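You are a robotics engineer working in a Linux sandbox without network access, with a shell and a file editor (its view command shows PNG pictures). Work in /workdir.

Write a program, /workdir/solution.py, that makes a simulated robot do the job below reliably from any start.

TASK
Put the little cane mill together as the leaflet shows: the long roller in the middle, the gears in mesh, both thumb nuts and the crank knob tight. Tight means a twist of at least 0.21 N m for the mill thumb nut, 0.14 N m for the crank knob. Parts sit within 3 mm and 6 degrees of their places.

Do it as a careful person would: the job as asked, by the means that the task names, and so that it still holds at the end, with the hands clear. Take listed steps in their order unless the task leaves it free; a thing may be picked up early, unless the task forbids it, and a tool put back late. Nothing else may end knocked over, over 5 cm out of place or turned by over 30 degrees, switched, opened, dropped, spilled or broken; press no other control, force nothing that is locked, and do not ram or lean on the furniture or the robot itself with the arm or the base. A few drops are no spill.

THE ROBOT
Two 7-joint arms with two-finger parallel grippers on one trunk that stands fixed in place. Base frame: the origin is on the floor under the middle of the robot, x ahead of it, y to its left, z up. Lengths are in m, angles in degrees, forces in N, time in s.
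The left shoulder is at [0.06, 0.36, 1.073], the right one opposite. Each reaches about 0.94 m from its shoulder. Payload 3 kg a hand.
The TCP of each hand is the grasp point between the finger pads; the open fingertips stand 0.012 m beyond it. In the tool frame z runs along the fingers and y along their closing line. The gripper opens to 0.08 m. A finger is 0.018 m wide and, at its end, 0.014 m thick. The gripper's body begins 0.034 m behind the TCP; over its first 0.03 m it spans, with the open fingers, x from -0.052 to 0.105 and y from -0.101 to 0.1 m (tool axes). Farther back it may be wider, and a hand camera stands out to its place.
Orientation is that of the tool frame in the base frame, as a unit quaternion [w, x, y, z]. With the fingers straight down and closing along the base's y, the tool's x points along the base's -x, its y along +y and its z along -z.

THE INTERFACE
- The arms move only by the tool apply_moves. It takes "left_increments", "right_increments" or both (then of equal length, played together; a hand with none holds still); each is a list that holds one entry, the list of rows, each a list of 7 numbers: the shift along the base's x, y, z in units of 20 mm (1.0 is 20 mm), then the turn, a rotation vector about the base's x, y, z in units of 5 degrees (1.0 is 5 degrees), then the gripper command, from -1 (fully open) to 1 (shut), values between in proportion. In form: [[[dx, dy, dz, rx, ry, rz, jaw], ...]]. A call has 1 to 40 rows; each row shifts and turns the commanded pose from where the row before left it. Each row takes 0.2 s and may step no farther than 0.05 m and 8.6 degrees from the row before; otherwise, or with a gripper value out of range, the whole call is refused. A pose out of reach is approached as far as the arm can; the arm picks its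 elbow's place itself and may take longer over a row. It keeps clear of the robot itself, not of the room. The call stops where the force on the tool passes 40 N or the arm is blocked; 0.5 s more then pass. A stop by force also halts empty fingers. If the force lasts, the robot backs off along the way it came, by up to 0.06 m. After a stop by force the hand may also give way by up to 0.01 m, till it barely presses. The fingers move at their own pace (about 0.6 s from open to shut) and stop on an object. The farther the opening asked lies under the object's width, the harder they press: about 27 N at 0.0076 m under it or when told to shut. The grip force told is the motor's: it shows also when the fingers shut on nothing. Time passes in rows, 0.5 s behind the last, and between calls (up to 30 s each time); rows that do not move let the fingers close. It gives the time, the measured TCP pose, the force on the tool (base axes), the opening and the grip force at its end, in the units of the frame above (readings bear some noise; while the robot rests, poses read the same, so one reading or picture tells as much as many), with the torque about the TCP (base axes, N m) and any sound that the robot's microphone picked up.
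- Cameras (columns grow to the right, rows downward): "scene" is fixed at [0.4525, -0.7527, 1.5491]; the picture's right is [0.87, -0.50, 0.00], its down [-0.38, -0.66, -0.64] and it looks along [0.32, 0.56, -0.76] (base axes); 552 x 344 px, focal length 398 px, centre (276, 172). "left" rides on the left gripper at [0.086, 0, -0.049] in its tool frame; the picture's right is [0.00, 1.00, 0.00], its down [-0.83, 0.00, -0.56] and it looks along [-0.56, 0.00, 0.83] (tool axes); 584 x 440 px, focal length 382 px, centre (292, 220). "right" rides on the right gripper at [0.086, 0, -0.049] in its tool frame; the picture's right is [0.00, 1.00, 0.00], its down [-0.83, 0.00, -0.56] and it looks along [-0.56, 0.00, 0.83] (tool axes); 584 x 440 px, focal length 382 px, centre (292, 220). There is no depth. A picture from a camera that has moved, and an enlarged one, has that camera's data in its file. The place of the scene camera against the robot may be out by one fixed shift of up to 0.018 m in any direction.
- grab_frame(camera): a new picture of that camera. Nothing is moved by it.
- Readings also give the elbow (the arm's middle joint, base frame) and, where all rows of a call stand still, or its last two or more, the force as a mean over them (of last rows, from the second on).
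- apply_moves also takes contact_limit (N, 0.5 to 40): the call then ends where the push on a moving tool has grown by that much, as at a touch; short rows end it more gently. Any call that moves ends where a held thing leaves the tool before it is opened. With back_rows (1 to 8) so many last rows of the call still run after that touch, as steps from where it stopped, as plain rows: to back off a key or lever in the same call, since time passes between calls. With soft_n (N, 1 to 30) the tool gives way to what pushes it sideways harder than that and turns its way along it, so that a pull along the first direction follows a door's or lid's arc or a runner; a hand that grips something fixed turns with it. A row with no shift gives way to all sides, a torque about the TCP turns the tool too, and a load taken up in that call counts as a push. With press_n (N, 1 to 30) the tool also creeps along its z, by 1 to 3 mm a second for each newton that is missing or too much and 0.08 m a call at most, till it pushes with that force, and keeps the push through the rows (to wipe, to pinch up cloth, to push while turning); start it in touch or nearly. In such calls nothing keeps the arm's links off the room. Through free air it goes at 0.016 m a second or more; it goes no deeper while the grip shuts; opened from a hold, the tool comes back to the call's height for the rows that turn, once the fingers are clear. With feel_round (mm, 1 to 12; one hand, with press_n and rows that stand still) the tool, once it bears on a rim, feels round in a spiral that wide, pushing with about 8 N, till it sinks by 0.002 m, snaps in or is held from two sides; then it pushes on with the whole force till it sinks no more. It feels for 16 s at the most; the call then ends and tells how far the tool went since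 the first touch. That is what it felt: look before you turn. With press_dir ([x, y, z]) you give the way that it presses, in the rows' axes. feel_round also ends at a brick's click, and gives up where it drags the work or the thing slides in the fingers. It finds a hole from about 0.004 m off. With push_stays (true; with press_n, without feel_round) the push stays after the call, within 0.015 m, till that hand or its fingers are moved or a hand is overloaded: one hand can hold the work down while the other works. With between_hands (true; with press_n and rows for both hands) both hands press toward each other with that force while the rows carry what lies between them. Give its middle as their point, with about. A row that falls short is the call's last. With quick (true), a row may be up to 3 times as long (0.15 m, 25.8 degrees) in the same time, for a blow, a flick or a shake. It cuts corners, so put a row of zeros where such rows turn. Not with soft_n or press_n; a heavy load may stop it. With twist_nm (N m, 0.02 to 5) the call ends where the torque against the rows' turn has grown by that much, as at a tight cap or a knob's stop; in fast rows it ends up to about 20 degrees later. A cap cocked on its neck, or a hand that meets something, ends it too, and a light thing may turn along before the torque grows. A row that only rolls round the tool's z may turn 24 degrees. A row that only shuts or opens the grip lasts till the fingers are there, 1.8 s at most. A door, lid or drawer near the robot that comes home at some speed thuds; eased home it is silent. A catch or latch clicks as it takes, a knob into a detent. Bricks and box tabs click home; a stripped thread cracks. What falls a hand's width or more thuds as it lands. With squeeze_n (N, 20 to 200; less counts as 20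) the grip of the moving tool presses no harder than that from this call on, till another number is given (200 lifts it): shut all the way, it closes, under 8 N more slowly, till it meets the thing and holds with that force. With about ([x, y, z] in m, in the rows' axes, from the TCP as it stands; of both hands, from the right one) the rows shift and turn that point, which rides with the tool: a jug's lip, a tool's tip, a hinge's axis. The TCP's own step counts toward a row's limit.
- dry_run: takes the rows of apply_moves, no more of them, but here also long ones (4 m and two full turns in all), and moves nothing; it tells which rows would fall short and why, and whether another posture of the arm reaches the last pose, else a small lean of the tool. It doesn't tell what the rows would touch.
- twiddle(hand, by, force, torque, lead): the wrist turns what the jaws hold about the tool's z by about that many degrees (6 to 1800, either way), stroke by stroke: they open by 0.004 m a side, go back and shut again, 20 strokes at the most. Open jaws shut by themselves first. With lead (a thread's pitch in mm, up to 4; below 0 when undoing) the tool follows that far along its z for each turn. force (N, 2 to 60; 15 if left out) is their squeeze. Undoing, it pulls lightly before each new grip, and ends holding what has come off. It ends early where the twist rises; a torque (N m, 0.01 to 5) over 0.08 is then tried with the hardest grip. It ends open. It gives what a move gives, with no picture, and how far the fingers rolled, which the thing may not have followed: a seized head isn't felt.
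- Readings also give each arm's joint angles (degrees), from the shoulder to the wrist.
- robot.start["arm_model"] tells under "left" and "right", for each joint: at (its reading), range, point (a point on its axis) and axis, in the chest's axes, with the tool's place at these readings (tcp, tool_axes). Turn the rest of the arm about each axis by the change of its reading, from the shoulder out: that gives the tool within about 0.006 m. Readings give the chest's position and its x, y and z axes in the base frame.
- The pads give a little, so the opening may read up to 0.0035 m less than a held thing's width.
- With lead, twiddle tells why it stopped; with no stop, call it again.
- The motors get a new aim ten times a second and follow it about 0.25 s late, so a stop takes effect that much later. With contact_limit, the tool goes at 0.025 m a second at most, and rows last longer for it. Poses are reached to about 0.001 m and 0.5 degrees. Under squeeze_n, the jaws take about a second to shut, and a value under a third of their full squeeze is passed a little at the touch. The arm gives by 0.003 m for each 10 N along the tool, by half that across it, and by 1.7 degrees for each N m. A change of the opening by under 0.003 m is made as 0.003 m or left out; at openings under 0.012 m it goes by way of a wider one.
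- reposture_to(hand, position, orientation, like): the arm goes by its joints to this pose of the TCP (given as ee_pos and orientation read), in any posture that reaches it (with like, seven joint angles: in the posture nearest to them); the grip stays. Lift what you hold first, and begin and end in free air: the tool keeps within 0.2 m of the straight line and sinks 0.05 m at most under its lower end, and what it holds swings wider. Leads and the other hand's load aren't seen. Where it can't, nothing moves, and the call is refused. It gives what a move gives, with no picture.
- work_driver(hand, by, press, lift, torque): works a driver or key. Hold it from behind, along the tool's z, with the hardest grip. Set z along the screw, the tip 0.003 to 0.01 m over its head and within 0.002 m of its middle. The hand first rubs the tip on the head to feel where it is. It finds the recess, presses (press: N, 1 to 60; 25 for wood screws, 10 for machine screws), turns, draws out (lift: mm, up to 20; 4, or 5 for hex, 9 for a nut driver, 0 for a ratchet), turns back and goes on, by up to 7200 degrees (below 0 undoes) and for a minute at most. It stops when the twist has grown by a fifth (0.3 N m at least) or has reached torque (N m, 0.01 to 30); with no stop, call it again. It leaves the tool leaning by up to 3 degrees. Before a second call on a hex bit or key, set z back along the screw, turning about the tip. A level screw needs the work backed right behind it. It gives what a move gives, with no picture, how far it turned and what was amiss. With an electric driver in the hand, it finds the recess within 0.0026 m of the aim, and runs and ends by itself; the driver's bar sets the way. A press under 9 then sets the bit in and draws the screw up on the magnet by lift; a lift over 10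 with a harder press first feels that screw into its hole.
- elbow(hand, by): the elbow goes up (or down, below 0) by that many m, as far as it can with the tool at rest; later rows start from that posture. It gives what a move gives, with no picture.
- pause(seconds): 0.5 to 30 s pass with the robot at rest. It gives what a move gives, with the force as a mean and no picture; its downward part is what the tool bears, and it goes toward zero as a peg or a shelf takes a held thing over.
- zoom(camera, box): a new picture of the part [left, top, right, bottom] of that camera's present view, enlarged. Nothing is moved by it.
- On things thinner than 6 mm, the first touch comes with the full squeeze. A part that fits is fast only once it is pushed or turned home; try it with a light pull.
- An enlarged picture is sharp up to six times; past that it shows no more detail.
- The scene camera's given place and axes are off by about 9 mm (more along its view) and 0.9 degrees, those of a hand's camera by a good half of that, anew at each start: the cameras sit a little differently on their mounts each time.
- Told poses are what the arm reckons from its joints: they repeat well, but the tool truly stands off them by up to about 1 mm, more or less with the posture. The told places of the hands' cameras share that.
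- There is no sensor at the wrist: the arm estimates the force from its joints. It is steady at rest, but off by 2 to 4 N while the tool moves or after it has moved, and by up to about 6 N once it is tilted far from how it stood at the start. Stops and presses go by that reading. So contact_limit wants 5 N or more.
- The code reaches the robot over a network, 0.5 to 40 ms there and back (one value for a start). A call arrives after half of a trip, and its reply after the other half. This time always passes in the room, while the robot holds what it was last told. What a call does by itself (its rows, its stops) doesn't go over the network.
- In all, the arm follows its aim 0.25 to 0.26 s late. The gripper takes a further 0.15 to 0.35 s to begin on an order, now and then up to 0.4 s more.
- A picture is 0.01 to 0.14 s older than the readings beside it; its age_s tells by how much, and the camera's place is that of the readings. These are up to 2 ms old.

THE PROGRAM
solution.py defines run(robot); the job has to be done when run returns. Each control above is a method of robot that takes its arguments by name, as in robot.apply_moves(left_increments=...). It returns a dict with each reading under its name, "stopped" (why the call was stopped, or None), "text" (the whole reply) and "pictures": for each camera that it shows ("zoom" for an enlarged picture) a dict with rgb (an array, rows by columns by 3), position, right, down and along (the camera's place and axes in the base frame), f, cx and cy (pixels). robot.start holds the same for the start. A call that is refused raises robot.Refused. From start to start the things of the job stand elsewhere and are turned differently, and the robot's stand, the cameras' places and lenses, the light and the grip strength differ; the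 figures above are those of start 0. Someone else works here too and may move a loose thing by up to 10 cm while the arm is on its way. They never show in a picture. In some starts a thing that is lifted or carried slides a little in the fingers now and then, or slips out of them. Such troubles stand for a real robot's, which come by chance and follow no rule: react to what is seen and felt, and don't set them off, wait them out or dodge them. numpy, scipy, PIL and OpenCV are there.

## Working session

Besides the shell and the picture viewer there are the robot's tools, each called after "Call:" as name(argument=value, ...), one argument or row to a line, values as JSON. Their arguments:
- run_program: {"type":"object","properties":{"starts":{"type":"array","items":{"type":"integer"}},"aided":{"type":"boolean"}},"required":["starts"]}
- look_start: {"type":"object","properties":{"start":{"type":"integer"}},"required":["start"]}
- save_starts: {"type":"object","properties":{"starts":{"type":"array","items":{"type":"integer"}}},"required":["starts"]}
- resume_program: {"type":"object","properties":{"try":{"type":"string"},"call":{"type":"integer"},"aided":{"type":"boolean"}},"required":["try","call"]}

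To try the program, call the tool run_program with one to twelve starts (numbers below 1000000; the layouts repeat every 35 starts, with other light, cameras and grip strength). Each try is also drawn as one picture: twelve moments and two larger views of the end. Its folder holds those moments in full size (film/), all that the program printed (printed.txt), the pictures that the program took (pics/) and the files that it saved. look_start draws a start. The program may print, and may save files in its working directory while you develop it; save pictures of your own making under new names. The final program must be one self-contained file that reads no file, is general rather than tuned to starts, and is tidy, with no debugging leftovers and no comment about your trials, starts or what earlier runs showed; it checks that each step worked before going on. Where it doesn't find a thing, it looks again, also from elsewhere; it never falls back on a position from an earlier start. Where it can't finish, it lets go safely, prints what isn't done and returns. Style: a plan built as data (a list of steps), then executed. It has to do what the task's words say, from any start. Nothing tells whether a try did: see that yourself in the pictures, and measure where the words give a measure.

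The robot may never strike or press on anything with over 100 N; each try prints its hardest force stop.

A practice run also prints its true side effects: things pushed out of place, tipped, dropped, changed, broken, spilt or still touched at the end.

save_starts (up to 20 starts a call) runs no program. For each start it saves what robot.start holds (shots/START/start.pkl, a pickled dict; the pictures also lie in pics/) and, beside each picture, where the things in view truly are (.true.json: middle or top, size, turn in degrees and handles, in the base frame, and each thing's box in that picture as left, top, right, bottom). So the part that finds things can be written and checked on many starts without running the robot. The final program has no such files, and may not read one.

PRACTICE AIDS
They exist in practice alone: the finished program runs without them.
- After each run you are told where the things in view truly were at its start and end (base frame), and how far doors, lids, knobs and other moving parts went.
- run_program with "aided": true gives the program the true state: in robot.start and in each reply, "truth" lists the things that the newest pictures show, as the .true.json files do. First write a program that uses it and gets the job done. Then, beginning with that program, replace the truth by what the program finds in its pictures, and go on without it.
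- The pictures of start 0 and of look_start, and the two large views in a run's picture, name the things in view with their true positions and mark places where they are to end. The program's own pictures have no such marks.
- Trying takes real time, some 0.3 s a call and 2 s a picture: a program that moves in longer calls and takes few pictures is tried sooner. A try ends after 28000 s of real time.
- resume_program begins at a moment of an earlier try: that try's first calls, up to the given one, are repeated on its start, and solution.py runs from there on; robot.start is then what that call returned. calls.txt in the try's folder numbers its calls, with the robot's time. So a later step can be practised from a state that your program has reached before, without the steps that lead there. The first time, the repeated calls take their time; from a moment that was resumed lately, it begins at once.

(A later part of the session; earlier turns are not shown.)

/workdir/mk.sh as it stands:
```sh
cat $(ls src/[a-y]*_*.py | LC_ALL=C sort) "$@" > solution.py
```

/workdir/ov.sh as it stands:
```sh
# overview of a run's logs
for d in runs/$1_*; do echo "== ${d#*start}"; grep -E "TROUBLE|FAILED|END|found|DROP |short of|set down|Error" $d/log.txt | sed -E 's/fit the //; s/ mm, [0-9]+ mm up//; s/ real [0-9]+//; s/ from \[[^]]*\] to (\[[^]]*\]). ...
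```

Call:
run_program(
  starts=[23,24,31,32,33,34,35,36,38,40,41,42],
)

```text
start 23: the program ran to its end; ended at 2114 s after 1118 calls; force stops 0; side effects: none; picture: runs/052_start23/film.png
truly, at the start (base frame, m): cane mill base middle [0.755, -0.15, 0.799], turned -166.0 degrees; mill bush middle [0.775, 0.239, 0.743], turned -90.0 degrees; mill bush middle [0.715, 0.239, 0.743], turned -90.0 degrees; short mill roller middle [0.855, 0.239, 0.797], turned -90.0 degrees; mill gear middle [0.645, 0.239, 0.741], turned -90.0 degrees; mill bush middle [0.763, 0.198, 0.743], turned 167.0 degrees; mill bush middle [0.71, 0.115, 0.743], turned -180.0 degrees; long mill roller middle [0.855, 0.069, 0.81], turned -90.0 degrees; mill gear middle [0.645, 0.154, 0.741], turned -90.0 degrees; mill bush middle [0.775, 0.069, 0.743], turned -90.0 degrees; mill bush middle [0.715, 0.069, 0.743], turned -90.0 degrees; short mill roller middle [0.855, 0.154, 0.797], turned -90.0 degrees; mill gear middle [0.645, 0.069, 0.741], turned -90.0 degrees; mill spacer middle [0.872, -0.465, 0.78], turned -90.0 degrees; mill spacer middle [0.872, -0.525, 0.78], turned -90.0 degrees; mill top plate middle [0.746, -0.419, 0.747], turned -90.0 degrees
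truly, at the end (base frame, m): cane mill base middle [0.66, -0.118, 0.799], turned -126.0 degrees; mill bush middle [0.692, -0.089, 0.849], turned -171.0 degrees; short mill roller middle [0.641, -0.156, 0.813], turned 60.0 degrees; mill gear middle [0.665, -0.123, 0.865], turned -66.0 degrees; long mill roller middle [0.666, -0.123, 0.827], turned 24.0 degrees; mill gear middle [0.692, -0.089, 0.865], turned 179.0 degrees; short mill roller middle [0.692, -0.089, 0.813], turned 84.0 degrees; mill gear middle [0.641, -0.156, 0.865], turned 65.0 degrees; mill spacer middle [0.607, -0.203, 0.794], turned -68.0 degrees; mill spacer middle [0.725, -0.043, 0.794], turned -47.0 degrees; mill top plate middle [0.666, -0.123, 0.845], turned 54.0 degrees; mill crank middle [0.648, -0.091, 0.904], turned 119.0 degrees; mill thumb nut middle [0.607, -0.204, 0.857], turned -112.0 degrees; mill thumb nut middle [0.726, -0.042, 0.857], turned -100.0 degrees; crank knob middle [0.665, -0.123, 0.895], turned -93.0 degrees; mill gear tray middle [0.761, -0.419, 0.743], turned -90.0 degrees

start 24: the program ran to its end; ended at 2244 s after 1145 calls; force stops 0; side effects: none; picture: runs/052_start24/film.png
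truly, at the start (base frame, m): cane mill base middle [0.75, -0.086, 0.799], turned -90.0 degrees; mill bush middle [0.769, 0.286, 0.743], turned -87.0 degrees; mill bush middle [0.709, 0.283, 0.743], turned -87.0 degrees; short mill roller middle [0.849, 0.289, 0.797], turned -87.0 degrees; mill gear middle [0.639, 0.279, 0.741], turned -87.0 degrees; mill bush middle [0.774, 0.227, 0.743], turned -71.0 degrees; mill bush middle [0.719, 0.156, 0.743], turned 2.0 degrees; long mill roller middle [0.857, 0.12, 0.81], turned -87.0 degrees; mill gear middle [0.643, 0.194, 0.741], turned -87.0 degrees; mill bush middle [0.774, 0.126, 0.743], turned 37.0 degrees; mill bush middle [0.717, 0.113, 0.743], turned -87.0 degrees; short mill roller middle [0.853, 0.204, 0.797], turned -87.0 degrees; mill gear middle [0.647, 0.109, 0.741], turned -87.0 degrees; mill spacer middle [0.867, -0.415, 0.78], turned -90.0 degrees; mill spacer middle [0.867, -0.475, 0.78], turned -90.0 degrees; mill top plate middle [0.74, -0.37, 0.747], turned -90.0 degrees
truly, at the end (base frame, m): cane mill base middle [0.685, -0.089, 0.799], turned -124.0 degrees; short mill roller middle [0.668, -0.128, 0.813], turned 157.0 degrees; mill gear middle [0.691, -0.093, 0.865], turned -155.0 degrees; long mill roller middle [0.692, -0.094, 0.827], turned -65.0 degrees; mill gear middle [0.717, -0.059, 0.865], turned -88.0 degrees; mill bush middle [0.717, -0.059, 0.849], turned -104.0 degrees; short mill roller middle [0.717, -0.059, 0.813], turned 176.0 degrees; mill gear middle [0.668, -0.128, 0.865], turned 162.0 degrees; mill spacer middle [0.636, -0.177, 0.794], turned -80.0 degrees; mill spacer middle [0.748, -0.011, 0.794], turned -61.0 degrees; mill top plate middle [0.692, -0.094, 0.845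], turned -124.0 degrees; mill crank middle [0.673, -0.061, 0.904], turned 119.0 degrees; mill thumb nut middle [0.749, -0.011, 0.857], turned -67.0 degrees; mill thumb nut middle [0.636, -0.176, 0.857], turned -113.0 degrees; crank knob middle [0.691, -0.093, 0.895], turned 177.0 degrees; mill gear tray middle [0.756, -0.37, 0.743], turned -90.0 degrees

start 31: the program ran to its end; ended at 2604 s after 1491 calls; force stops 0; side effects: none; picture: runs/052_start31/film.png
truly, at the start (base frame, m): cane mill base middle [0.768, 0.063, 0.799], turned 179.0 degrees; mill bush middle [0.763, 0.444, 0.743], turned -85.0 degrees; mill bush middle [0.703, 0.439, 0.743], turned -85.0 degrees; short mill roller middle [0.843, 0.452, 0.797], turned -85.0 degrees; mill gear middle [0.634, 0.432, 0.741], turned -85.0 degrees; mill bush middle [0.797, 0.371, 0.743], turned 119.0 degrees; mill bush middle [0.747, 0.324, 0.743], turned -46.0 degrees; long mill roller middle [0.858, 0.282, 0.81], turned -85.0 degrees; mill gear middle [0.641, 0.348, 0.741], turned -85.0 degrees; mill bush middle [0.779, 0.275, 0.743], turned -85.0 degrees; mill bush middle [0.719, 0.27, 0.743], turned -85.0 degrees; short mill roller middle [0.851, 0.367, 0.797], turned -85.0 degrees; mill gear middle [0.649, 0.263, 0.741], turned -85.0 degrees; mill spacer middle [0.883, -0.24, 0.78], turned -80.0 degrees; mill spacer middle [0.893, -0.299, 0.78], turned -80.0 degrees; mill top plate middle [0.75, -0.218, 0.747], turned -80.0 degrees
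truly, at the end (base frame, m): cane mill base middle [0.69, 0.066, 0.799], turned 135.0 degrees; short mill roller middle [0.713, 0.029, 0.813], turned 160.0 degrees; mill gear middle [0.713, 0.029, 0.865], turned 165.0 degrees; mill bush middle [0.683, 0.059, 0.849], turned 38.0 degrees; long mill roller middle [0.683, 0.059, 0.827], turned 23.0 degrees; mill gear middle [0.683, 0.059, 0.865], turned -65.0 degrees; mill bush middle [0.655, 0.09, 0.849], turned 151.0 degrees; short mill roller middle [0.655, 0.09, 0.813], turned 158.0 degrees; mill gear middle [0.656, 0.09, 0.865], turned 163.0 degrees; mill spacer middle [0.754, -0.011, 0.794], turned -31.0 degrees; mill spacer middle [0.613, 0.13, 0.794], turned -46.0 degrees; mill top plate middle [0.684, 0.059, 0.845], turned -45.0 degrees; mill crank middle [0.666, 0.092, 0.904], turned 118.0 degrees; mill thumb nut middle [0.754, -0.011, 0.857], turned -93.0 degrees; mill thumb nut middle [0.613, 0.131, 0.857], turned -81.0 degrees; crank knob middle [0.683, 0.06, 0.895], turned 175.0 degrees

start 32: the program ran to its end; ended at 3077 s after 1290 calls; force stops 0; side effects: none; picture: runs/052_start32/film.png
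truly, at the start (base frame, m): cane mill base middle [0.773, -0.032, 0.799], turned -30.0 degrees; mill bush middle [0.767, 0.322, 0.743], turned -91.0 degrees; mill bush middle [0.707, 0.323, 0.743], turned -91.0 degrees; short mill roller middle [0.847, 0.322, 0.797], turned -91.0 degrees; mill gear middle [0.637, 0.324, 0.741], turned -91.0 degrees; mill bush middle [0.779, 0.25, 0.743], turned -66.0 degrees; mill bush middle [0.705, 0.258, 0.743], turned 81.0 degrees; long mill roller middle [0.845, 0.152, 0.81], turned -91.0 degrees; mill gear middle [0.636, 0.239, 0.741], turned -91.0 degrees; mill bush middle [0.786, 0.171, 0.743], turned -10.0 degrees; mill bush middle [0.705, 0.153, 0.743], turned -91.0 degrees; short mill roller middle [0.846, 0.237, 0.797], turned -91.0 degrees; mill gear middle [0.635, 0.154, 0.741], turned -91.0 degrees; mill spacer middle [0.865, -0.362, 0.78], turned -78.0 degrees; mill spacer middle [0.877, -0.421, 0.78], turned -78.0 degrees; mill top plate middle [0.732, -0.343, 0.747], turned -78.0 degrees
truly, at the end (base frame, m): cane mill base middle [0.679, -0.059, 0.799], turned -8.0 degrees; mill spacer middle [0.865, -0.362, 0.78], turned -78.0 degrees; mill spacer middle [0.877, -0.421, 0.78], turned -78.0 degrees; mill top plate middle [0.732, -0.343, 0.747], turned -78.0 degrees; mill crank middle [0.785, -0.267, 0.766], turned -78.0 degrees; mill thumb nut middle [0.632, -0.277, 0.741], turned -78.0 degrees; mill thumb nut middle [0.649, -0.36, 0.741], turned -78.0 degrees; crank knob middle [0.666, -0.443, 0.742], turned -78.0 degrees; mill gear tray middle [0.747, -0.34, 0.743], turned -78.0 degrees

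start 33: the program ran to its end; ended at 3423 s after 1524 calls; force stops 0; side effects: none; picture: runs/052_start33/film.png
truly, at the start (base frame, m): cane mill base middle [0.791, -0.119, 0.799], turned -18.0 degrees; mill bush middle [0.77, 0.251, 0.743], turned -92.0 degrees; mill bush middle [0.71, 0.252, 0.743], turned -92.0 degrees; short mill roller middle [0.849, 0.249, 0.797], turned -92.0 degrees; mill gear middle [0.64, 0.254, 0.741], turned -92.0 degrees; mill bush middle [0.758, 0.128, 0.743], turned -71.0 degrees; mill bush middle [0.759, 0.17, 0.743], turned 91.0 degrees; long mill roller middle [0.845, 0.079, 0.81], turned -92.0 degrees; mill gear middle [0.637, 0.169, 0.741], turned -92.0 degrees; mill bush middle [0.765, 0.081, 0.743], turned -92.0 degrees; mill bush middle [0.705, 0.083, 0.743], turned -92.0 degrees; short mill roller middle [0.847, 0.164, 0.797], turned -92.0 degrees; mill gear middle [0.635, 0.084, 0.741], turned -92.0 degrees; mill spacer middle [0.866, -0.471, 0.78], turned -87.0 degrees; mill spacer middle [0.869, -0.531, 0.78], turned -87.0 degrees; mill top plate middle [0.738, -0.432, 0.747], turned -87.0 degrees
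truly, at the end (base frame, m): cane mill base middle [0.674, -0.066, 0.799], turned -3.0 degrees; short mill roller middle [0.716, -0.06, 0.813], turned -107.0 degrees; mill gear middle [0.64, 0.254, 0.741], turned -92.0 degrees; mill bush middle [0.751, 0.128, 0.743], turned -70.0 degrees; mill bush middle [0.73, 0.192, 0.743], turned 103.0 degrees; mill gear middle [0.637, 0.169, 0.741], turned -92.0 degrees; mill bush middle [0.765, 0.081, 0.743], turned -92.0 degrees; short mill roller middle [0.779, 0.207, 0.754], turned 150.0 degrees; mill spacer middle [0.866, -0.471, 0.78], turned -87.0 degrees; mill spacer middle [0.869, -0.531, 0.78], turned -87.0 degrees; mill top plate middle [0.738, -0.432, 0.747], turned -87.0 degrees; mill crank middle [0.802, -0.366, 0.766], turned -87.0 degrees; mill thumb nut middle [0.649, -0.351, 0.741], turned -87.0 degrees; mill thumb nut middle [0.653, -0.436, 0.741], turned -87.0 degrees; crank knob middle [0.656, -0.521, 0.742], turned -87.0 degrees; mill gear tray middle [0.753, -0.431, 0.743], turned -87.0 degrees

start 34: the program ran to its end; ended at 2097 s after 1190 calls; force stops 0; side effects: none; picture: runs/052_start34/film.png
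truly, at the start (base frame, m): cane mill base middle [0.734, 0.01, 0.799], turned 22.0 degrees; mill bush middle [0.778, 0.38, 0.743], turned -92.0 degrees; mill bush middle [0.718, 0.382, 0.743], turned -92.0 degrees; short mill roller middle [0.858, 0.378, 0.797], turned -92.0 degrees; mill gear middle [0.648, 0.384, 0.741], turned -92.0 degrees; mill bush middle [0.804, 0.336, 0.743], turned -177.0 degrees; mill bush middle [0.71, 0.33, 0.743], turned 80.0 degrees; long mill roller middle [0.853, 0.208, 0.81], turned -92.0 degrees; mill gear middle [0.646, 0.299, 0.741], turned -92.0 degrees; mill bush middle [0.756, 0.209, 0.743], turned 7.0 degrees; mill bush middle [0.713, 0.212, 0.743], turned -92.0 degrees; short mill roller middle [0.856, 0.293, 0.797], turned -92.0 degrees; mill gear middle [0.643, 0.214, 0.741], turned -92.0 degrees; mill spacer middle [0.855, -0.335, 0.78], turned -89.0 degrees; mill spacer middle [0.857, -0.395, 0.78], turned -89.0 degrees; mill top plate middle [0.728, -0.293, 0.747], turned -89.0 degrees
truly, at the end (base frame, m): cane mill base middle [0.678, -0.023, 0.799], turned -24.0 degrees; mill bush middle [0.644, 0.003, 0.849], turned -121.0 degrees; short mill roller middle [0.72, -0.033, 0.813], turned 83.0 degrees; mill gear middle [0.644, 0.003, 0.865], turned 93.0 degrees; mill bush middle [0.682, -0.014, 0.849], turned 49.0 degrees; long mill roller middle [0.682, -0.014, 0.827], turned -69.0 degrees; mill gear middle [0.682, -0.014, 0.865], turned 22.0 degrees; short mill roller middle [0.644, 0.003, 0.813], turned 88.0 degrees; mill gear middle [0.72, -0.033, 0.865], turned 88.0 degrees; mill spacer middle [0.773, -0.055, 0.794], turned -89.0 degrees; mill spacer middle [0.59, 0.026, 0.794], turned -45.0 degrees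; mill top plate middle [0.682, -0.015, 0.845], turned -24.0 degrees; mill crank middle [0.666, 0.019, 0.904], turned 116.0 degrees; mill thumb nut middle [0.773, -0.055, 0.857], turned -117.0 degrees; mill thumb nut middle [0.59, 0.026, 0.857], turned -85.0 degrees; crank knob middle [0.682, -0.013, 0.895], turned -100.0 degrees

start 35: the program ran to its end; ended at 546 s after 391 calls; force stops 1, the hardest at 40 N; side effects: mill king is still touched; picture: runs/052_start35/film.png
truly, at the start (base frame, m): cane mill base middle [0.77, -0.136, 0.799], turned -85.0 degrees; mill bush middle [0.771, 0.249, 0.743], turned -90.0 degrees; mill bush middle [0.711, 0.249, 0.743], turned -90.0 degrees; short mill roller middle [0.851, 0.249, 0.797], turned -90.0 degrees; mill gear middle [0.641, 0.249, 0.741], turned -90.0 degrees; mill bush middle [0.718, 0.191, 0.743], turned -30.0 degrees; mill bush middle [0.748, 0.121, 0.743], turned -5.0 degrees; long mill roller middle [0.851, 0.079, 0.81], turned -90.0 degrees; mill gear middle [0.641, 0.164, 0.741], turned -90.0 degrees; mill bush middle [0.771, 0.079, 0.743], turned -90.0 degrees; mill bush middle [0.711, 0.079, 0.743], turned -90.0 degrees; short mill roller middle [0.851, 0.164, 0.797], turned -90.0 degrees; mill gear middle [0.641, 0.079, 0.741], turned -90.0 degrees; mill spacer middle [0.867, -0.465, 0.78], turned -90.0 degrees; mill spacer middle [0.867, -0.525, 0.78], turned -90.0 degrees; mill top plate middle [0.74, -0.42, 0.747], turned -90.0 degrees
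truly, at the end (base frame, m): cane mill base middle [0.665, -0.109, 0.799], turned -130.0 degrees; short mill roller middle [0.644, -0.146, 0.813], turned -145.0 degrees; mill gear middle [0.64, 0.249, 0.741], turned -90.0 degrees; mill bush middle [0.672, -0.114, 0.759], turned -12.0 degrees; mill bush middle [0.748, 0.121, 0.743], turned -5.0 degrees; long mill roller middle [0.847, 0.083, 0.826], turned -104.0 degrees; mill gear middle [0.641, 0.164, 0.741], turned -90.0 degrees; mill bush middle [0.711, 0.079, 0.743], turned -90.0 degrees; short mill roller middle [0.699, -0.083, 0.813], turned -118.0 degrees; mill gear middle [0.641, 0.079, 0.741], turned -90.0 degrees; mill spacer middle [0.867, -0.465, 0.78], turned -90.0 degrees; mill spacer middle [0.867, -0.525, 0.78], turned -90.0 degrees; mill top plate middle [0.74, -0.42, 0.747], turned -90.0 degrees; mill crank middle [0.807, -0.356, 0.766], turned -90.0 degrees; mill thumb nut middle [0.655, -0.335, 0.741], turned -90.0 degrees; mill thumb nut middle [0.655, -0.42, 0.741], turned -90.0 degrees

start 36: the program ran to its end; ended at 2780 s after 1614 calls; force stops 0; side effects: none; picture: runs/052_start36/film.png
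truly, at the start (base frame, m): cane mill base middle [0.797, -0.098, 0.799], turned -169.0 degrees; mill bush middle [0.796, 0.276, 0.743], turned -84.0 degrees; mill bush middle [0.736, 0.27, 0.743], turned -84.0 degrees; short mill roller middle [0.876, 0.283, 0.797], turned -84.0 degrees; mill gear middle [0.667, 0.263, 0.741], turned -84.0 degrees; mill bush middle [0.815, 0.227, 0.743], turned 77.0 degrees; mill bush middle [0.757, 0.173, 0.743], turned -9.0 degrees; long mill roller middle [0.892, 0.114, 0.81], turned -84.0 degrees; mill gear middle [0.675, 0.179, 0.741], turned -84.0 degrees; mill bush middle [0.81, 0.123, 0.743], turned 109.0 degrees; mill bush middle [0.753, 0.101, 0.743], turned -84.0 degrees; short mill roller middle [0.884, 0.199, 0.797], turned -84.0 degrees; mill gear middle [0.683, 0.094, 0.741], turned -84.0 degrees; mill spacer middle [0.886, -0.406, 0.78], turned -77.0 degrees; mill spacer middle [0.9, -0.465, 0.78], turned -77.0 degrees; mill top plate middle [0.752, -0.391, 0.747], turned -77.0 degrees
truly, at the end (base frame, m): cane mill base middle [0.681, -0.038, 0.799], turned 175.0 degrees; mill bush middle [0.639, -0.042, 0.849], turned -99.0 degrees; short mill roller middle [0.723, -0.051, 0.813], turned 117.0 degrees; mill gear middle [0.723, -0.051, 0.865], turned 122.0 degrees; long mill roller middle [0.68, -0.047, 0.827], turned -64.0 degrees; mill gear middle [0.68, -0.047, 0.865], turned 27.0 degrees; mill bush middle [0.68, -0.047, 0.849], turned 95.0 degrees; short mill roller middle [0.639, -0.042, 0.813], turned 86.0 degrees; mill gear middle [0.639, -0.042, 0.865], turned -179.0 degrees; mill spacer middle [0.78, -0.055, 0.794], turned -42.0 degrees; mill spacer middle [0.581, -0.038, 0.794], turned -35.0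 degrees; mill top plate middle [0.681, -0.047, 0.845], turned -5.0 degrees; mill crank middle [0.661, -0.015, 0.904], turned 121.0 degrees; mill thumb nut middle [0.78, -0.055, 0.857], turned -82.0 degrees; mill thumb nut middle [0.581, -0.038, 0.857], turned -84.0 degrees; crank knob middle [0.68, -0.047, 0.895], turned -98.0 degrees

start 38: the program ran to its end; ended at 2072 s after 1147 calls; force stops 0; side effects: none; picture: runs/052_start38/film.png
truly, at the start (base frame, m): cane mill base middle [0.771, -0.033, 0.799], turned -145.0 degrees; mill bush middle [0.781, 0.329, 0.743], turned -89.0 degrees; mill bush middle [0.721, 0.329, 0.743], turned -89.0 degrees; short mill roller middle [0.861, 0.33, 0.797], turned -89.0 degrees; mill gear middle [0.651, 0.328, 0.741], turned -89.0 degrees; mill bush middle [0.81, 0.214, 0.743], turned 42.0 degrees; mill bush middle [0.715, 0.257, 0.743], turned -56.0 degrees; long mill roller middle [0.863, 0.16, 0.81], turned -89.0 degrees; mill gear middle [0.652, 0.243, 0.741], turned -89.0 degrees; mill bush middle [0.783, 0.159, 0.743], turned -89.0 degrees; mill bush middle [0.723, 0.159, 0.743], turned -89.0 degrees; short mill roller middle [0.862, 0.245, 0.797], turned -89.0 degrees; mill gear middle [0.653, 0.158, 0.741], turned -89.0 degrees; mill spacer middle [0.874, -0.358, 0.78], turned -87.0 degrees; mill spacer middle [0.878, -0.418, 0.78], turned -87.0 degrees; mill top plate middle [0.745, -0.32, 0.747], turned -87.0 degrees
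truly, at the end (base frame, m): cane mill base middle [0.671, -0.041, 0.799], turned 177.0 degrees; mill bush middle [0.629, -0.047, 0.849], turned -92.0 degrees; short mill roller middle [0.713, -0.053, 0.813], turned 125.0 degrees; mill gear middle [0.629, -0.046, 0.865], turned -169.0 degrees; mill bush middle [0.671, -0.05, 0.849], turned -63.0 degrees; long mill roller middle [0.671, -0.05, 0.827], turned -67.0 degrees; mill gear middle [0.713, -0.053, 0.865], turned 130.0 degrees; short mill roller middle [0.629, -0.046, 0.813], turned 96.0 degrees; mill gear middle [0.671, -0.049, 0.865], turned 23.0 degrees; mill spacer middle [0.77, -0.056, 0.794], turned -61.0 degrees; mill spacer middle [0.57, -0.044, 0.794], turned -58.0 degrees; mill top plate middle [0.671, -0.05, 0.845], turned -4.0 degrees; mill crank middle [0.654, -0.017, 0.904], turned 118.0 degrees; mill thumb nut middle [0.771, -0.056, 0.857], turned -110.0 degrees; mill thumb nut middle [0.571, -0.044, 0.857], turned -92.0 degrees; crank knob middle [0.671, -0.049, 0.895], turned 145.0 degrees

start 40: the program ran to its end; ended at 1989 s after 996 calls; force stops 2, the hardest at 40 N; side effects: none; picture: runs/052_start40/film.png
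truly, at the start (base frame, m): cane mill base middle [0.821, -0.142, 0.799], turned -93.0 degrees; mill bush middle [0.78, 0.235, 0.743], turned -90.0 degrees; mill bush middle [0.72, 0.235, 0.743], turned -90.0 degrees; short mill roller middle [0.86, 0.235, 0.797], turned -90.0 degrees; mill gear middle [0.65, 0.235, 0.741], turned -90.0 degrees; mill bush middle [0.807, 0.163, 0.743], turned 14.0 degrees; mill bush middle [0.727, 0.173, 0.743], turned 33.0 degrees; long mill roller middle [0.86, 0.065, 0.81], turned -90.0 degrees; mill gear middle [0.65, 0.15, 0.741], turned -90.0 degrees; mill bush middle [0.781, 0.086, 0.743], turned -55.0 degrees; mill bush middle [0.72, 0.065, 0.743], turned -90.0 degrees; short mill roller middle [0.86, 0.15, 0.797], turned -90.0 degrees; mill gear middle [0.65, 0.065, 0.741], turned -90.0 degrees; mill spacer middle [0.878, -0.469, 0.78], turned -86.0 degrees; mill spacer middle [0.882, -0.529, 0.78], turned -86.0 degrees; mill top plate middle [0.749, -0.432, 0.747], turned -86.0 degrees
truly, at the end (base frame, m): cane mill base middle [0.66, -0.117, 0.799], turned -131.0 degrees; mill bush middle [0.709, -0.121, 0.761], turned 14.0 degrees; mill bush middle [0.667, -0.123, 0.849], turned -67.0 degrees; short mill roller middle [0.623, -0.231, 0.77], turned 159.0 degrees; mill gear middle [0.65, 0.235, 0.741], turned -90.0 degrees; mill bush middle [0.64, -0.154, 0.849], turned 19.0 degrees; mill bush middle [0.639, -0.158, 0.769], turned 3.0 degrees; long mill roller middle [0.667, -0.124, 0.826], turned -128.0 degrees; mill gear middle [0.65, 0.15, 0.741], turned -90.0 degrees; mill bush middle [0.695, -0.091, 0.849], turned -112.0 degrees; short mill roller middle [0.651, -0.084, 0.772], turned -44.0 degrees; mill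 gear middle [0.65, 0.065, 0.741], turned -90.0 degrees; mill spacer middle [0.6, -0.198, 0.794], turned -57.0 degrees; mill spacer middle [0.732, -0.047, 0.794], turned -51.0 degrees; mill top plate middle [0.667, -0.123, 0.845], turned 49.0 degrees; mill crank middle [0.812, -0.365, 0.766], turned -86.0 degrees

start 41: the program ran to its end; ended at 2895 s after 1521 calls; force stops 0; side effects: none; picture: runs/052_start41/film.png
truly, at the start (base frame, m): cane mill base middle [0.818, 0.051, 0.799], turned -172.0 degrees; mill bush middle [0.781, 0.419, 0.743], turned -92.0 degrees; mill bush middle [0.721, 0.421, 0.743], turned -92.0 degrees; short mill roller middle [0.861, 0.417, 0.797], turned -92.0 degrees; mill gear middle [0.651, 0.424, 0.741], turned -92.0 degrees; mill bush middle [0.805, 0.325, 0.743], turned -136.0 degrees; mill bush middle [0.709, 0.371, 0.743], turned 105.0 degrees; long mill roller middle [0.855, 0.247, 0.81], turned -92.0 degrees; mill gear middle [0.648, 0.339, 0.741], turned -92.0 degrees; mill bush middle [0.765, 0.269, 0.743], turned 124.0 degrees; mill bush middle [0.715, 0.251, 0.743], turned -92.0 degrees; short mill roller middle [0.858, 0.332, 0.797], turned -92.0 degrees; mill gear middle [0.645, 0.254, 0.741], turned -92.0 degrees; mill spacer middle [0.853, -0.269, 0.78], turned -93.0 degrees; mill spacer middle [0.849, -0.329, 0.78], turned -93.0 degrees; mill top plate middle [0.729, -0.217, 0.747], turned -93.0 degrees
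truly, at the end (base frame, m): cane mill base middle [0.683, 0.062, 0.799], turned 138.0 degrees; mill bush middle [0.646, 0.084, 0.849], turned -145.0 degrees; short mill roller middle [0.646, 0.084, 0.813], turned 164.0 degrees; mill gear middle [0.678, 0.056, 0.865], turned -60.0 degrees; mill bush middle [0.678, 0.056, 0.849], turned 43.0 degrees; long mill roller middle [0.678, 0.056, 0.827], turned 28.0 degrees; mill gear middle [0.646, 0.084, 0.865], turned 169.0 degrees; short mill roller middle [0.708, 0.027, 0.813], turned 161.0 degrees; mill gear middle [0.708, 0.027, 0.865], turned 166.0 degrees; mill spacer middle [0.602, 0.122, 0.794], turned -85.0 degrees; mill spacer middle [0.752, -0.011, 0.794], turned -106.0 degrees; mill top plate middle [0.678, 0.055, 0.845], turned -42.0 degrees; mill crank middle [0.658, 0.087, 0.904], turned 123.0 degrees; mill thumb nut middle [0.603, 0.122, 0.857], turned -120.0 degrees; mill thumb nut middle [0.752, -0.011, 0.857], turned -103.0 degrees; crank knob middle [0.678, 0.056, 0.895], turned -180.0 degrees

start 42: the program ran to its end; ended at 2974 s after 1664 calls; force stops 0; side effects: none; picture: runs/052_start42/film.png
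truly, at the start (base frame, m): cane mill base middle [0.801, -0.146, 0.799], turned -31.0 degrees; mill bush middle [0.801, 0.241, 0.743], turned -99.0 degrees; mill bush middle [0.742, 0.251, 0.743], turned -99.0 degrees; short mill roller middle [0.88, 0.229, 0.797], turned -99.0 degrees; mill gear middle [0.673, 0.261, 0.741], turned -99.0 degrees; mill bush middle [0.784, 0.136, 0.743], turned -14.0 degrees; mill bush middle [0.777, 0.201, 0.743], turned 117.0 degrees; long mill roller middle [0.854, 0.061, 0.81], turned -99.0 degrees; mill gear middle [0.66, 0.177, 0.741], turned -99.0 degrees; mill bush middle [0.798, 0.082, 0.743], turned -123.0 degrees; mill bush middle [0.716, 0.083, 0.743], turned -99.0 degrees; short mill roller middle [0.867, 0.145, 0.797], turned -99.0 degrees; mill gear middle [0.647, 0.093, 0.741], turned -99.0 degrees; mill spacer middle [0.867, -0.487, 0.78], turned -91.0 degrees; mill spacer middle [0.866, -0.547, 0.78], turned -91.0 degrees; mill top plate middle [0.741, -0.44, 0.747], turned -91.0 degrees
truly, at the end (base frame, m): cane mill base middle [0.677, -0.063, 0.799], turned -4.0 degrees; short mill roller middle [0.72, -0.059, 0.813], turned 124.0 degrees; mill gear middle [0.635, -0.05, 0.865], turned 156.0 degrees; mill bush middle [0.635, -0.051, 0.849], turned 23.0 degrees; long mill roller middle [0.677, -0.055, 0.827], turned -69.0 degrees; mill gear middle [0.677, -0.055, 0.865], turned 24.0 degrees; mill bush middle [0.677, -0.055, 0.849], turned -173.0 degrees; short mill roller middle [0.636, -0.051, 0.814], turned 152.0 degrees; mill gear middle [0.72, -0.059, 0.865], turned 129.0 degrees; mill spacer middle [0.777, -0.062, 0.794], turned -55.0 degrees; mill spacer middle [0.577, -0.047, 0.794], turned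 -50.0 degrees; mill top plate middle [0.678, -0.054, 0.845], turned -4.0 degrees; mill crank middle [0.661, -0.022, 0.904], turned 116.0 degrees; mill thumb nut middle [0.777, -0.062, 0.857], turned -96.0 degrees; mill thumb nut middle [0.577, -0.048, 0.857], turned -79.0 degrees; crank knob middle [0.677, -0.055, 0.895], turned -126.0 degrees
```

```bash
cd /workdir; sh ov.sh 052
```

```text
== 23
1110  END;
== 24
168  found crank [816 -359 733 y-102 l5];880  DROP gear [655 151 913 y-75 l0];882  TROUBLE gear at +42: the gear slipped;904  found gear [654 152 733 y14 l0];1137  END;
== 31
223  TROUBLE draw the base within reach: the base could not be drawn within reach;349  TROUBLE bush at +0: the bush is not seen in its seat;369  found bush [685 59 755 y127 l25];381  set down left [776 276 733 y60 l0];399  found bush [776 276 732 y1 l0];606  DROP top plate [749 -218 912 y-79 l0];608  TROUBLE top plate at +0: the top plate slipped;627  found top plate [747 -216 741 y100 l0];670  DROP bush [764 238 888 y-11 l0];672  TROUBLE bush at -42: the bush slipped;693  found bush [763 236 732 y-7 l0];1483  END;
== 32
241  TROUBLE draw the base within reach: the base could not be drawn within reach;405  DROP long roller [713 -11 875 y-78 l0];407  TROUBLE long roller at +0: the long roller slipped;554  found long roller None;554  TROUBLE long roller at +0: no long roller is to be had;703  found long roller None;703  TROUBLE long roller at +0: no long roller is to be had;847  found long roller None;847  TROUBLE long roller at +0: no long roller is to be had;993  found long roller None;993  TROUBLE long roller at +0: no long roller is to be had;1138  found long roller [639 -45 754 y-43 l8];1138  TROUBLE long roller at +0: the long roller lies where no hand can set it right;1282  found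 long roller None;1282  TROUBLE long roller at +0: no long roller is to be had;1282  FAILED;1282  END;
== 33
240  DROP bush [709 233 843 y-14 l0];242  TROUBLE bush at -42: the bush slipped;263  found bush [708 234 734 y-2 l0];278  TROUBLE bush at -42: the bush slipped;294  found bush [701 82 734 y-2 l0];418  DROP short roller [780 95 817 y-16 l0];420  TROUBLE short roller at +42: the short roller slipped;470  found short roller [843 79 737 y-0 l0];505  TROUBLE long roller at +0: the long roller is no longer where it was;667  found long roller None;667  TROUBLE long roller at +0: no long roller is to be had;835  found long roller None;835  TROUBLE long roller at +0: no long roller is to be had;997  found long roller None;997  TROUBLE long roller at +0: no long roller is to be had;1174  found long roller None;1174  TROUBLE long roller at +0: no long roller is to be had;1343  found long roller None;1343  TROUBLE long roller at +0: no long roller is to be had;1517  found long roller None;1517  TROUBLE long roller at +0: no long roller is to be had;1517  FAILED;1517  END;
== 34
217  TROUBLE bush at +0: the bush does not sit well in the fingers;219  set down left [803 336 733 y0 l1];241  found bush [808 336 733 y-0 l0];1182  END;
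== 35
313  DROP long roller [813 39 886 y-7 l0];315  TROUBLE long roller at +0: the long roller slipped;335  found long roller [812 40 733 y-7 l0];349  short of [672 -112 901 y-40 t18] strain 0.00 from [813 40 887 y-7 t18] at [674 -115 921 y-41 t20] [31. 42.;349  TROUBLE long roller at +0: the left hand did not get where it was sent;352  set down left [853 79 732 y-14 l0];353  short of [853 80 881 y-15 t18] strain 0.76 from [672 -112 960 y-40 t19] at [856 79 900 y-15 t19] [20. 59. -;353  TROUBLE long roller at +0: the left hand did not get where it was sent;355  set down left [853 79 732 y-14 l0];356  short of [853 80 881 y-15 t18] strain 0.76 from [853 80 941 y-15 t18] at [856 79 900 y-15 t19] [20. 59. -0.;356  TROUBLE long roller at +0: the left hand did not get where it was sent;358  set down left [853 79 732 y-29 l0];359  short of [853 80 881 y-30 t18] strain 0.79 from [854 80 942 y-15 t18] at [856 79 900 y-29 t19] [ 16. 60.;359  TROUBLE long roller at +0: the left hand did not get where it was sent;362  set down left [853 79 732 y-14 l0];363  short of [853 80 881 y-15 t18] strain 0.76 from [853 80 941 y-29 t18] at [856 79 900 y-15 t19] [19. 59. 0.;363  TROUBLE long roller at +0: the left hand did not get where it was sent;365  set down left [853 79 732 y-44 l0];366  short of [854 80 881 y-45 t18] strain 0.92 from [853 79 942 y-15 t18] at [856 79 900 y-44 t19] [ 12. 61.;366  TROUBLE long roller at +0: the left hand did not get where it was sent;366  FAILED;366  END;368  set down left [853 79 732 y-14 l0];369  short of [853 80 881 y-15 t18] strain 0.76 from [854 80 941 y-44 t18] at [855 79 900 y-15 t19] [19. 59. 1.;
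== 36
227  TROUBLE draw the base within reach: the base could not be drawn within reach;317  DROP bush [766 37 835 y-11 l0];319  TROUBLE bush at -42: the bush slipped;339  found bush [765 73 751 y172 l177];369  set down right [679 -183 730 y14 l2];385  found bush [679 -184 729 y4 l0];527  set down left [896 113 731 y-8 l0];552  found long roller [892 110 736 y1 l0];629  TROUBLE spacer at +100: the spacer slipped;648  found spacer [899 -465 733 y1 l0];770  TROUBLE bush at +0: the bush slipped;788  found bush [661 -231 746 y-177 l178];815  set down left [795 275 734 y-60 l3];831  found bush [794 274 733 y-2 l0];1380  DROP crank [795 -280 892 y-77 l0];1382  TROUBLE crank at +0: the crank slipped;1401  found crank [796 -280 733 y-79 l0];1606  END;
== 38
949  DROP crank knob [668 -230 914 y13 l0];951  TROUBLE crank knob at +0: the crank knob slipped;967  found crank knob [668 -231 732 y-4 l0];1140  END;
== 40
303  short of [666 -123 902 y-41 t30] strain 0.00 from [861 64 891 y-1 t30] at [668 -126 922 y-41 t32] [32. 40.;303  TROUBLE long roller at +0: the left hand did not get where it was sent;306  set down left [864 65 731 y-29 l0];307  short of [864 65 883 y-30 t30] strain 0.41 from [666 -124 961 y-41 t30] at [864 65 906 y-30 t31] [ 14. 57.;307  TROUBLE long roller at +0: the left hand did not get where it was sent;310  set down left [864 65 731 y-14 l0];335  found long roller [860 66 734 y91 l0];892  TROUBLE gear at -42: the roller's square is not to be seen;908  TROUBLE gear at -42: the roller's square is not to be seen;925  TROUBLE gear at -42: the roller's square is not to be seen;941  TROUBLE gear at -42: the roller's square is not to be seen;958  TROUBLE gear at -42: the roller's square is not to be seen;974  TROUBLE gear at -42: the roller's square is not to be seen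;991  TROUBLE gear at -42: the roller's square is not to be seen;991  FAILED;991  END;
== 41
247  TROUBLE draw the base within reach: the base could not be drawn within reach;322  TROUBLE bush at +0: the bush is not seen in its seat;343  found bush [678 55 756 y136 l21];353  set down left [714 252 733 y105 l0];370  found bush [718 248 734 y-4 l0];400  TROUBLE bush at +0: the bush does not sit well in the fingers;403  set down left [780 419 733 y-0 l1];427  found bush [789 420 734 y3 l0];1199  set down right [634 -176 733 y-75 l0];1217  found crank [633 -175 734 y-74 l6];1235  DROP crank [664 -10 911 y14 l1];1237  TROUBLE crank at +0: the crank slipped;1260  found crank [653 -138 748 y-16 l101];1272  set down right [628 -257 745 y30 l90];1287  found crank [629 -258 744 y30 l89];1299  set down right [617 -145 734 y30 l0];1316  found crank [617 -146 734 y30 l5];1514  END;
== 42
223  TROUBLE draw the base within reach: the base could not be drawn within reach;455  DROP short roller [706 11 816 y-36 l0];457  TROUBLE short roller at +42: the short roller slipped;515  found short roller [744 3 763 y-33 l97];527  set down left [881 229 735 y-8 l0];551  found short roller [880 229 736 y85 l0];624  DROP spacer [846 -390 879 y-0 l0];626  TROUBLE spacer at -100: the spacer slipped;651  found spacer [846 -388 734 y-1 l0];801  TROUBLE bush at +0: the bush is no longer where it was;819  found bush [821 161 734 y-1 l0];1335  DROP gear [659 177 820 y-98 l0];1337  TROUBLE gear at +0: the gear slipped;1359  found gear [659 177 734 y81 l0];1467  DROP crank knob [653 -523 893 y-16 l0];1469  TROUBLE crank knob at +0: the crank knob slipped;1488  found crank knob [654 -522 733 y3 l0];1656  END;
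```

```bash
cd /workdir && ls && wc -l src/*.py && cat extra.py && cat go.sh && cat ov.sh && cat L.sh
```

```text
L.sh
bench1.py
cal1.py
cal2.py
crk.py
dbg.py
drops.py
dxy.py
e1.py
e2.py
ed.py
extra.py
feels.py
fixL.npy
fixR.npy
go.sh
holes.py
holes2.py
lib0.py
mk.sh
mont.py
offl.py
ov.sh
pics
prof.py
runs
shots
solution.py
src
src_old
start0
t.py
t1.py
t2.py
tl.sh
tmp
und.py
vis0.py
warp.py
z_dev.py
    86 src/a_head.py
   178 src/b_shapes.py
   378 src/c_vision.py
   255 src/d_hand.py
   247 src/e_bench.py
   132 src/f_tow.py
   122 src/g_handling.py
   282 src/gz_strays.py
   362 src/h_steps.py
    91 src/p_plan.py
  2133 total
# dev only: the jaws are opened on purpose during a carry, to practise the recovery
GROUPS=[(4,5,6,13,14,15),(7,8,9),(10,11,12),(16,18,20,21,22),(23,24)]; P_DROP=0.45
_DROP={}; _co=carry_out
def carry_out(b,step):
    if not _DROP:
        r=np.random.default_rng(_zlib.crc32(b.robot.start['pictures']['scene']['rgb'].tobytes()))
        _DROP['at']={int(r.choice(g)):(r.uniform(0.1,.85)) for g in GROUPS if r.random()<P_DROP and _zlib.crc32(b.robot.start['pictures']['scene']['rgb'].tobytes()) not in [1107640886, 3862104968]}; log('DROPS',_DROP['at'])
    _DROP['now']=_DROP['at'].pop(PLAN.index(step),None) if step in PLAN else None
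    return _co(b,step)
_hi=Hand.home_in
def _home(s,*w,**k):
    st=[f.name for f in _tb.extract_stack()]
    if s.held and _DROP.get('now') is not None and st[-3:-1]==['__call__','travel']:
        poses=[s.aim]
        for p in w:
            if not np.allclose(poses[-1],p,atol=1e-5): poses+=s.stations(poses[-1],p,.04,8)
        n=int(_DROP['now']*len(poses)); _DROP['now']=None
        s.play(poses[1:n+1]); lost=s.load; s.held=None; log('DROP',lost.shape.name,ps(lost.pose)); s.jaws(s.width+.006); s.jaws(0.001); raise Slip(lost)
    return _hi(s,*w,**k)
Hand.home_in=_home
# sh go.sh [run step] [until] : build dev solution; prints the call to resume from
if [ -n "$2" ]; then R="('$1',$2)"; python3 -c "
import pickle,glob;f=glob.glob('/workdir/runs/$1*')[0];print(f,'call',pickle.load(open(f+'/s%02d.pkl'%$2,'rb'))['n'])"; else R=None; fi
touch extra.py; (cat extra.py; echo "def run(robot): dev_run(robot,$R,${3:-99},globals().get('then'))") > tmp/tail.py
sh mk.sh z_dev.py tmp/tail.py && python3 -c "import ast;ast.parse(open('solution.py').read())"
# overview of a run's logs
for d in runs/$1_*; do echo "== ${d#*start}"; grep -E "TROUBLE|FAILED|END|found|DROP |short of|set down|Error" $d/log.txt | sed -E 's/fit the //; s/ mm, [0-9]+ mm up//; s/ real [0-9]+//; s/ from \[[^]]*\] to (\[[^]]*\]).*/ \1/; s/slipped out of the fingers/slipped/; s/\.[0-9]\b//g' | cut -c1-${3:-120} | awk '{$2="";print}' | head -${2:-24} | tr '\n' ';'; echo; done
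# sh L.sh RUN_startN [lines]: tail of a log
cat runs/$1/log.txt | grep -v "^  File\|^    \S\|~~~\|\^^^" | tail -n ${2:-12} | sed 's/; the commanded pose is now the measured one//; s/(the readings are from after the stop)//' | cut -c1-${3:-190}
```

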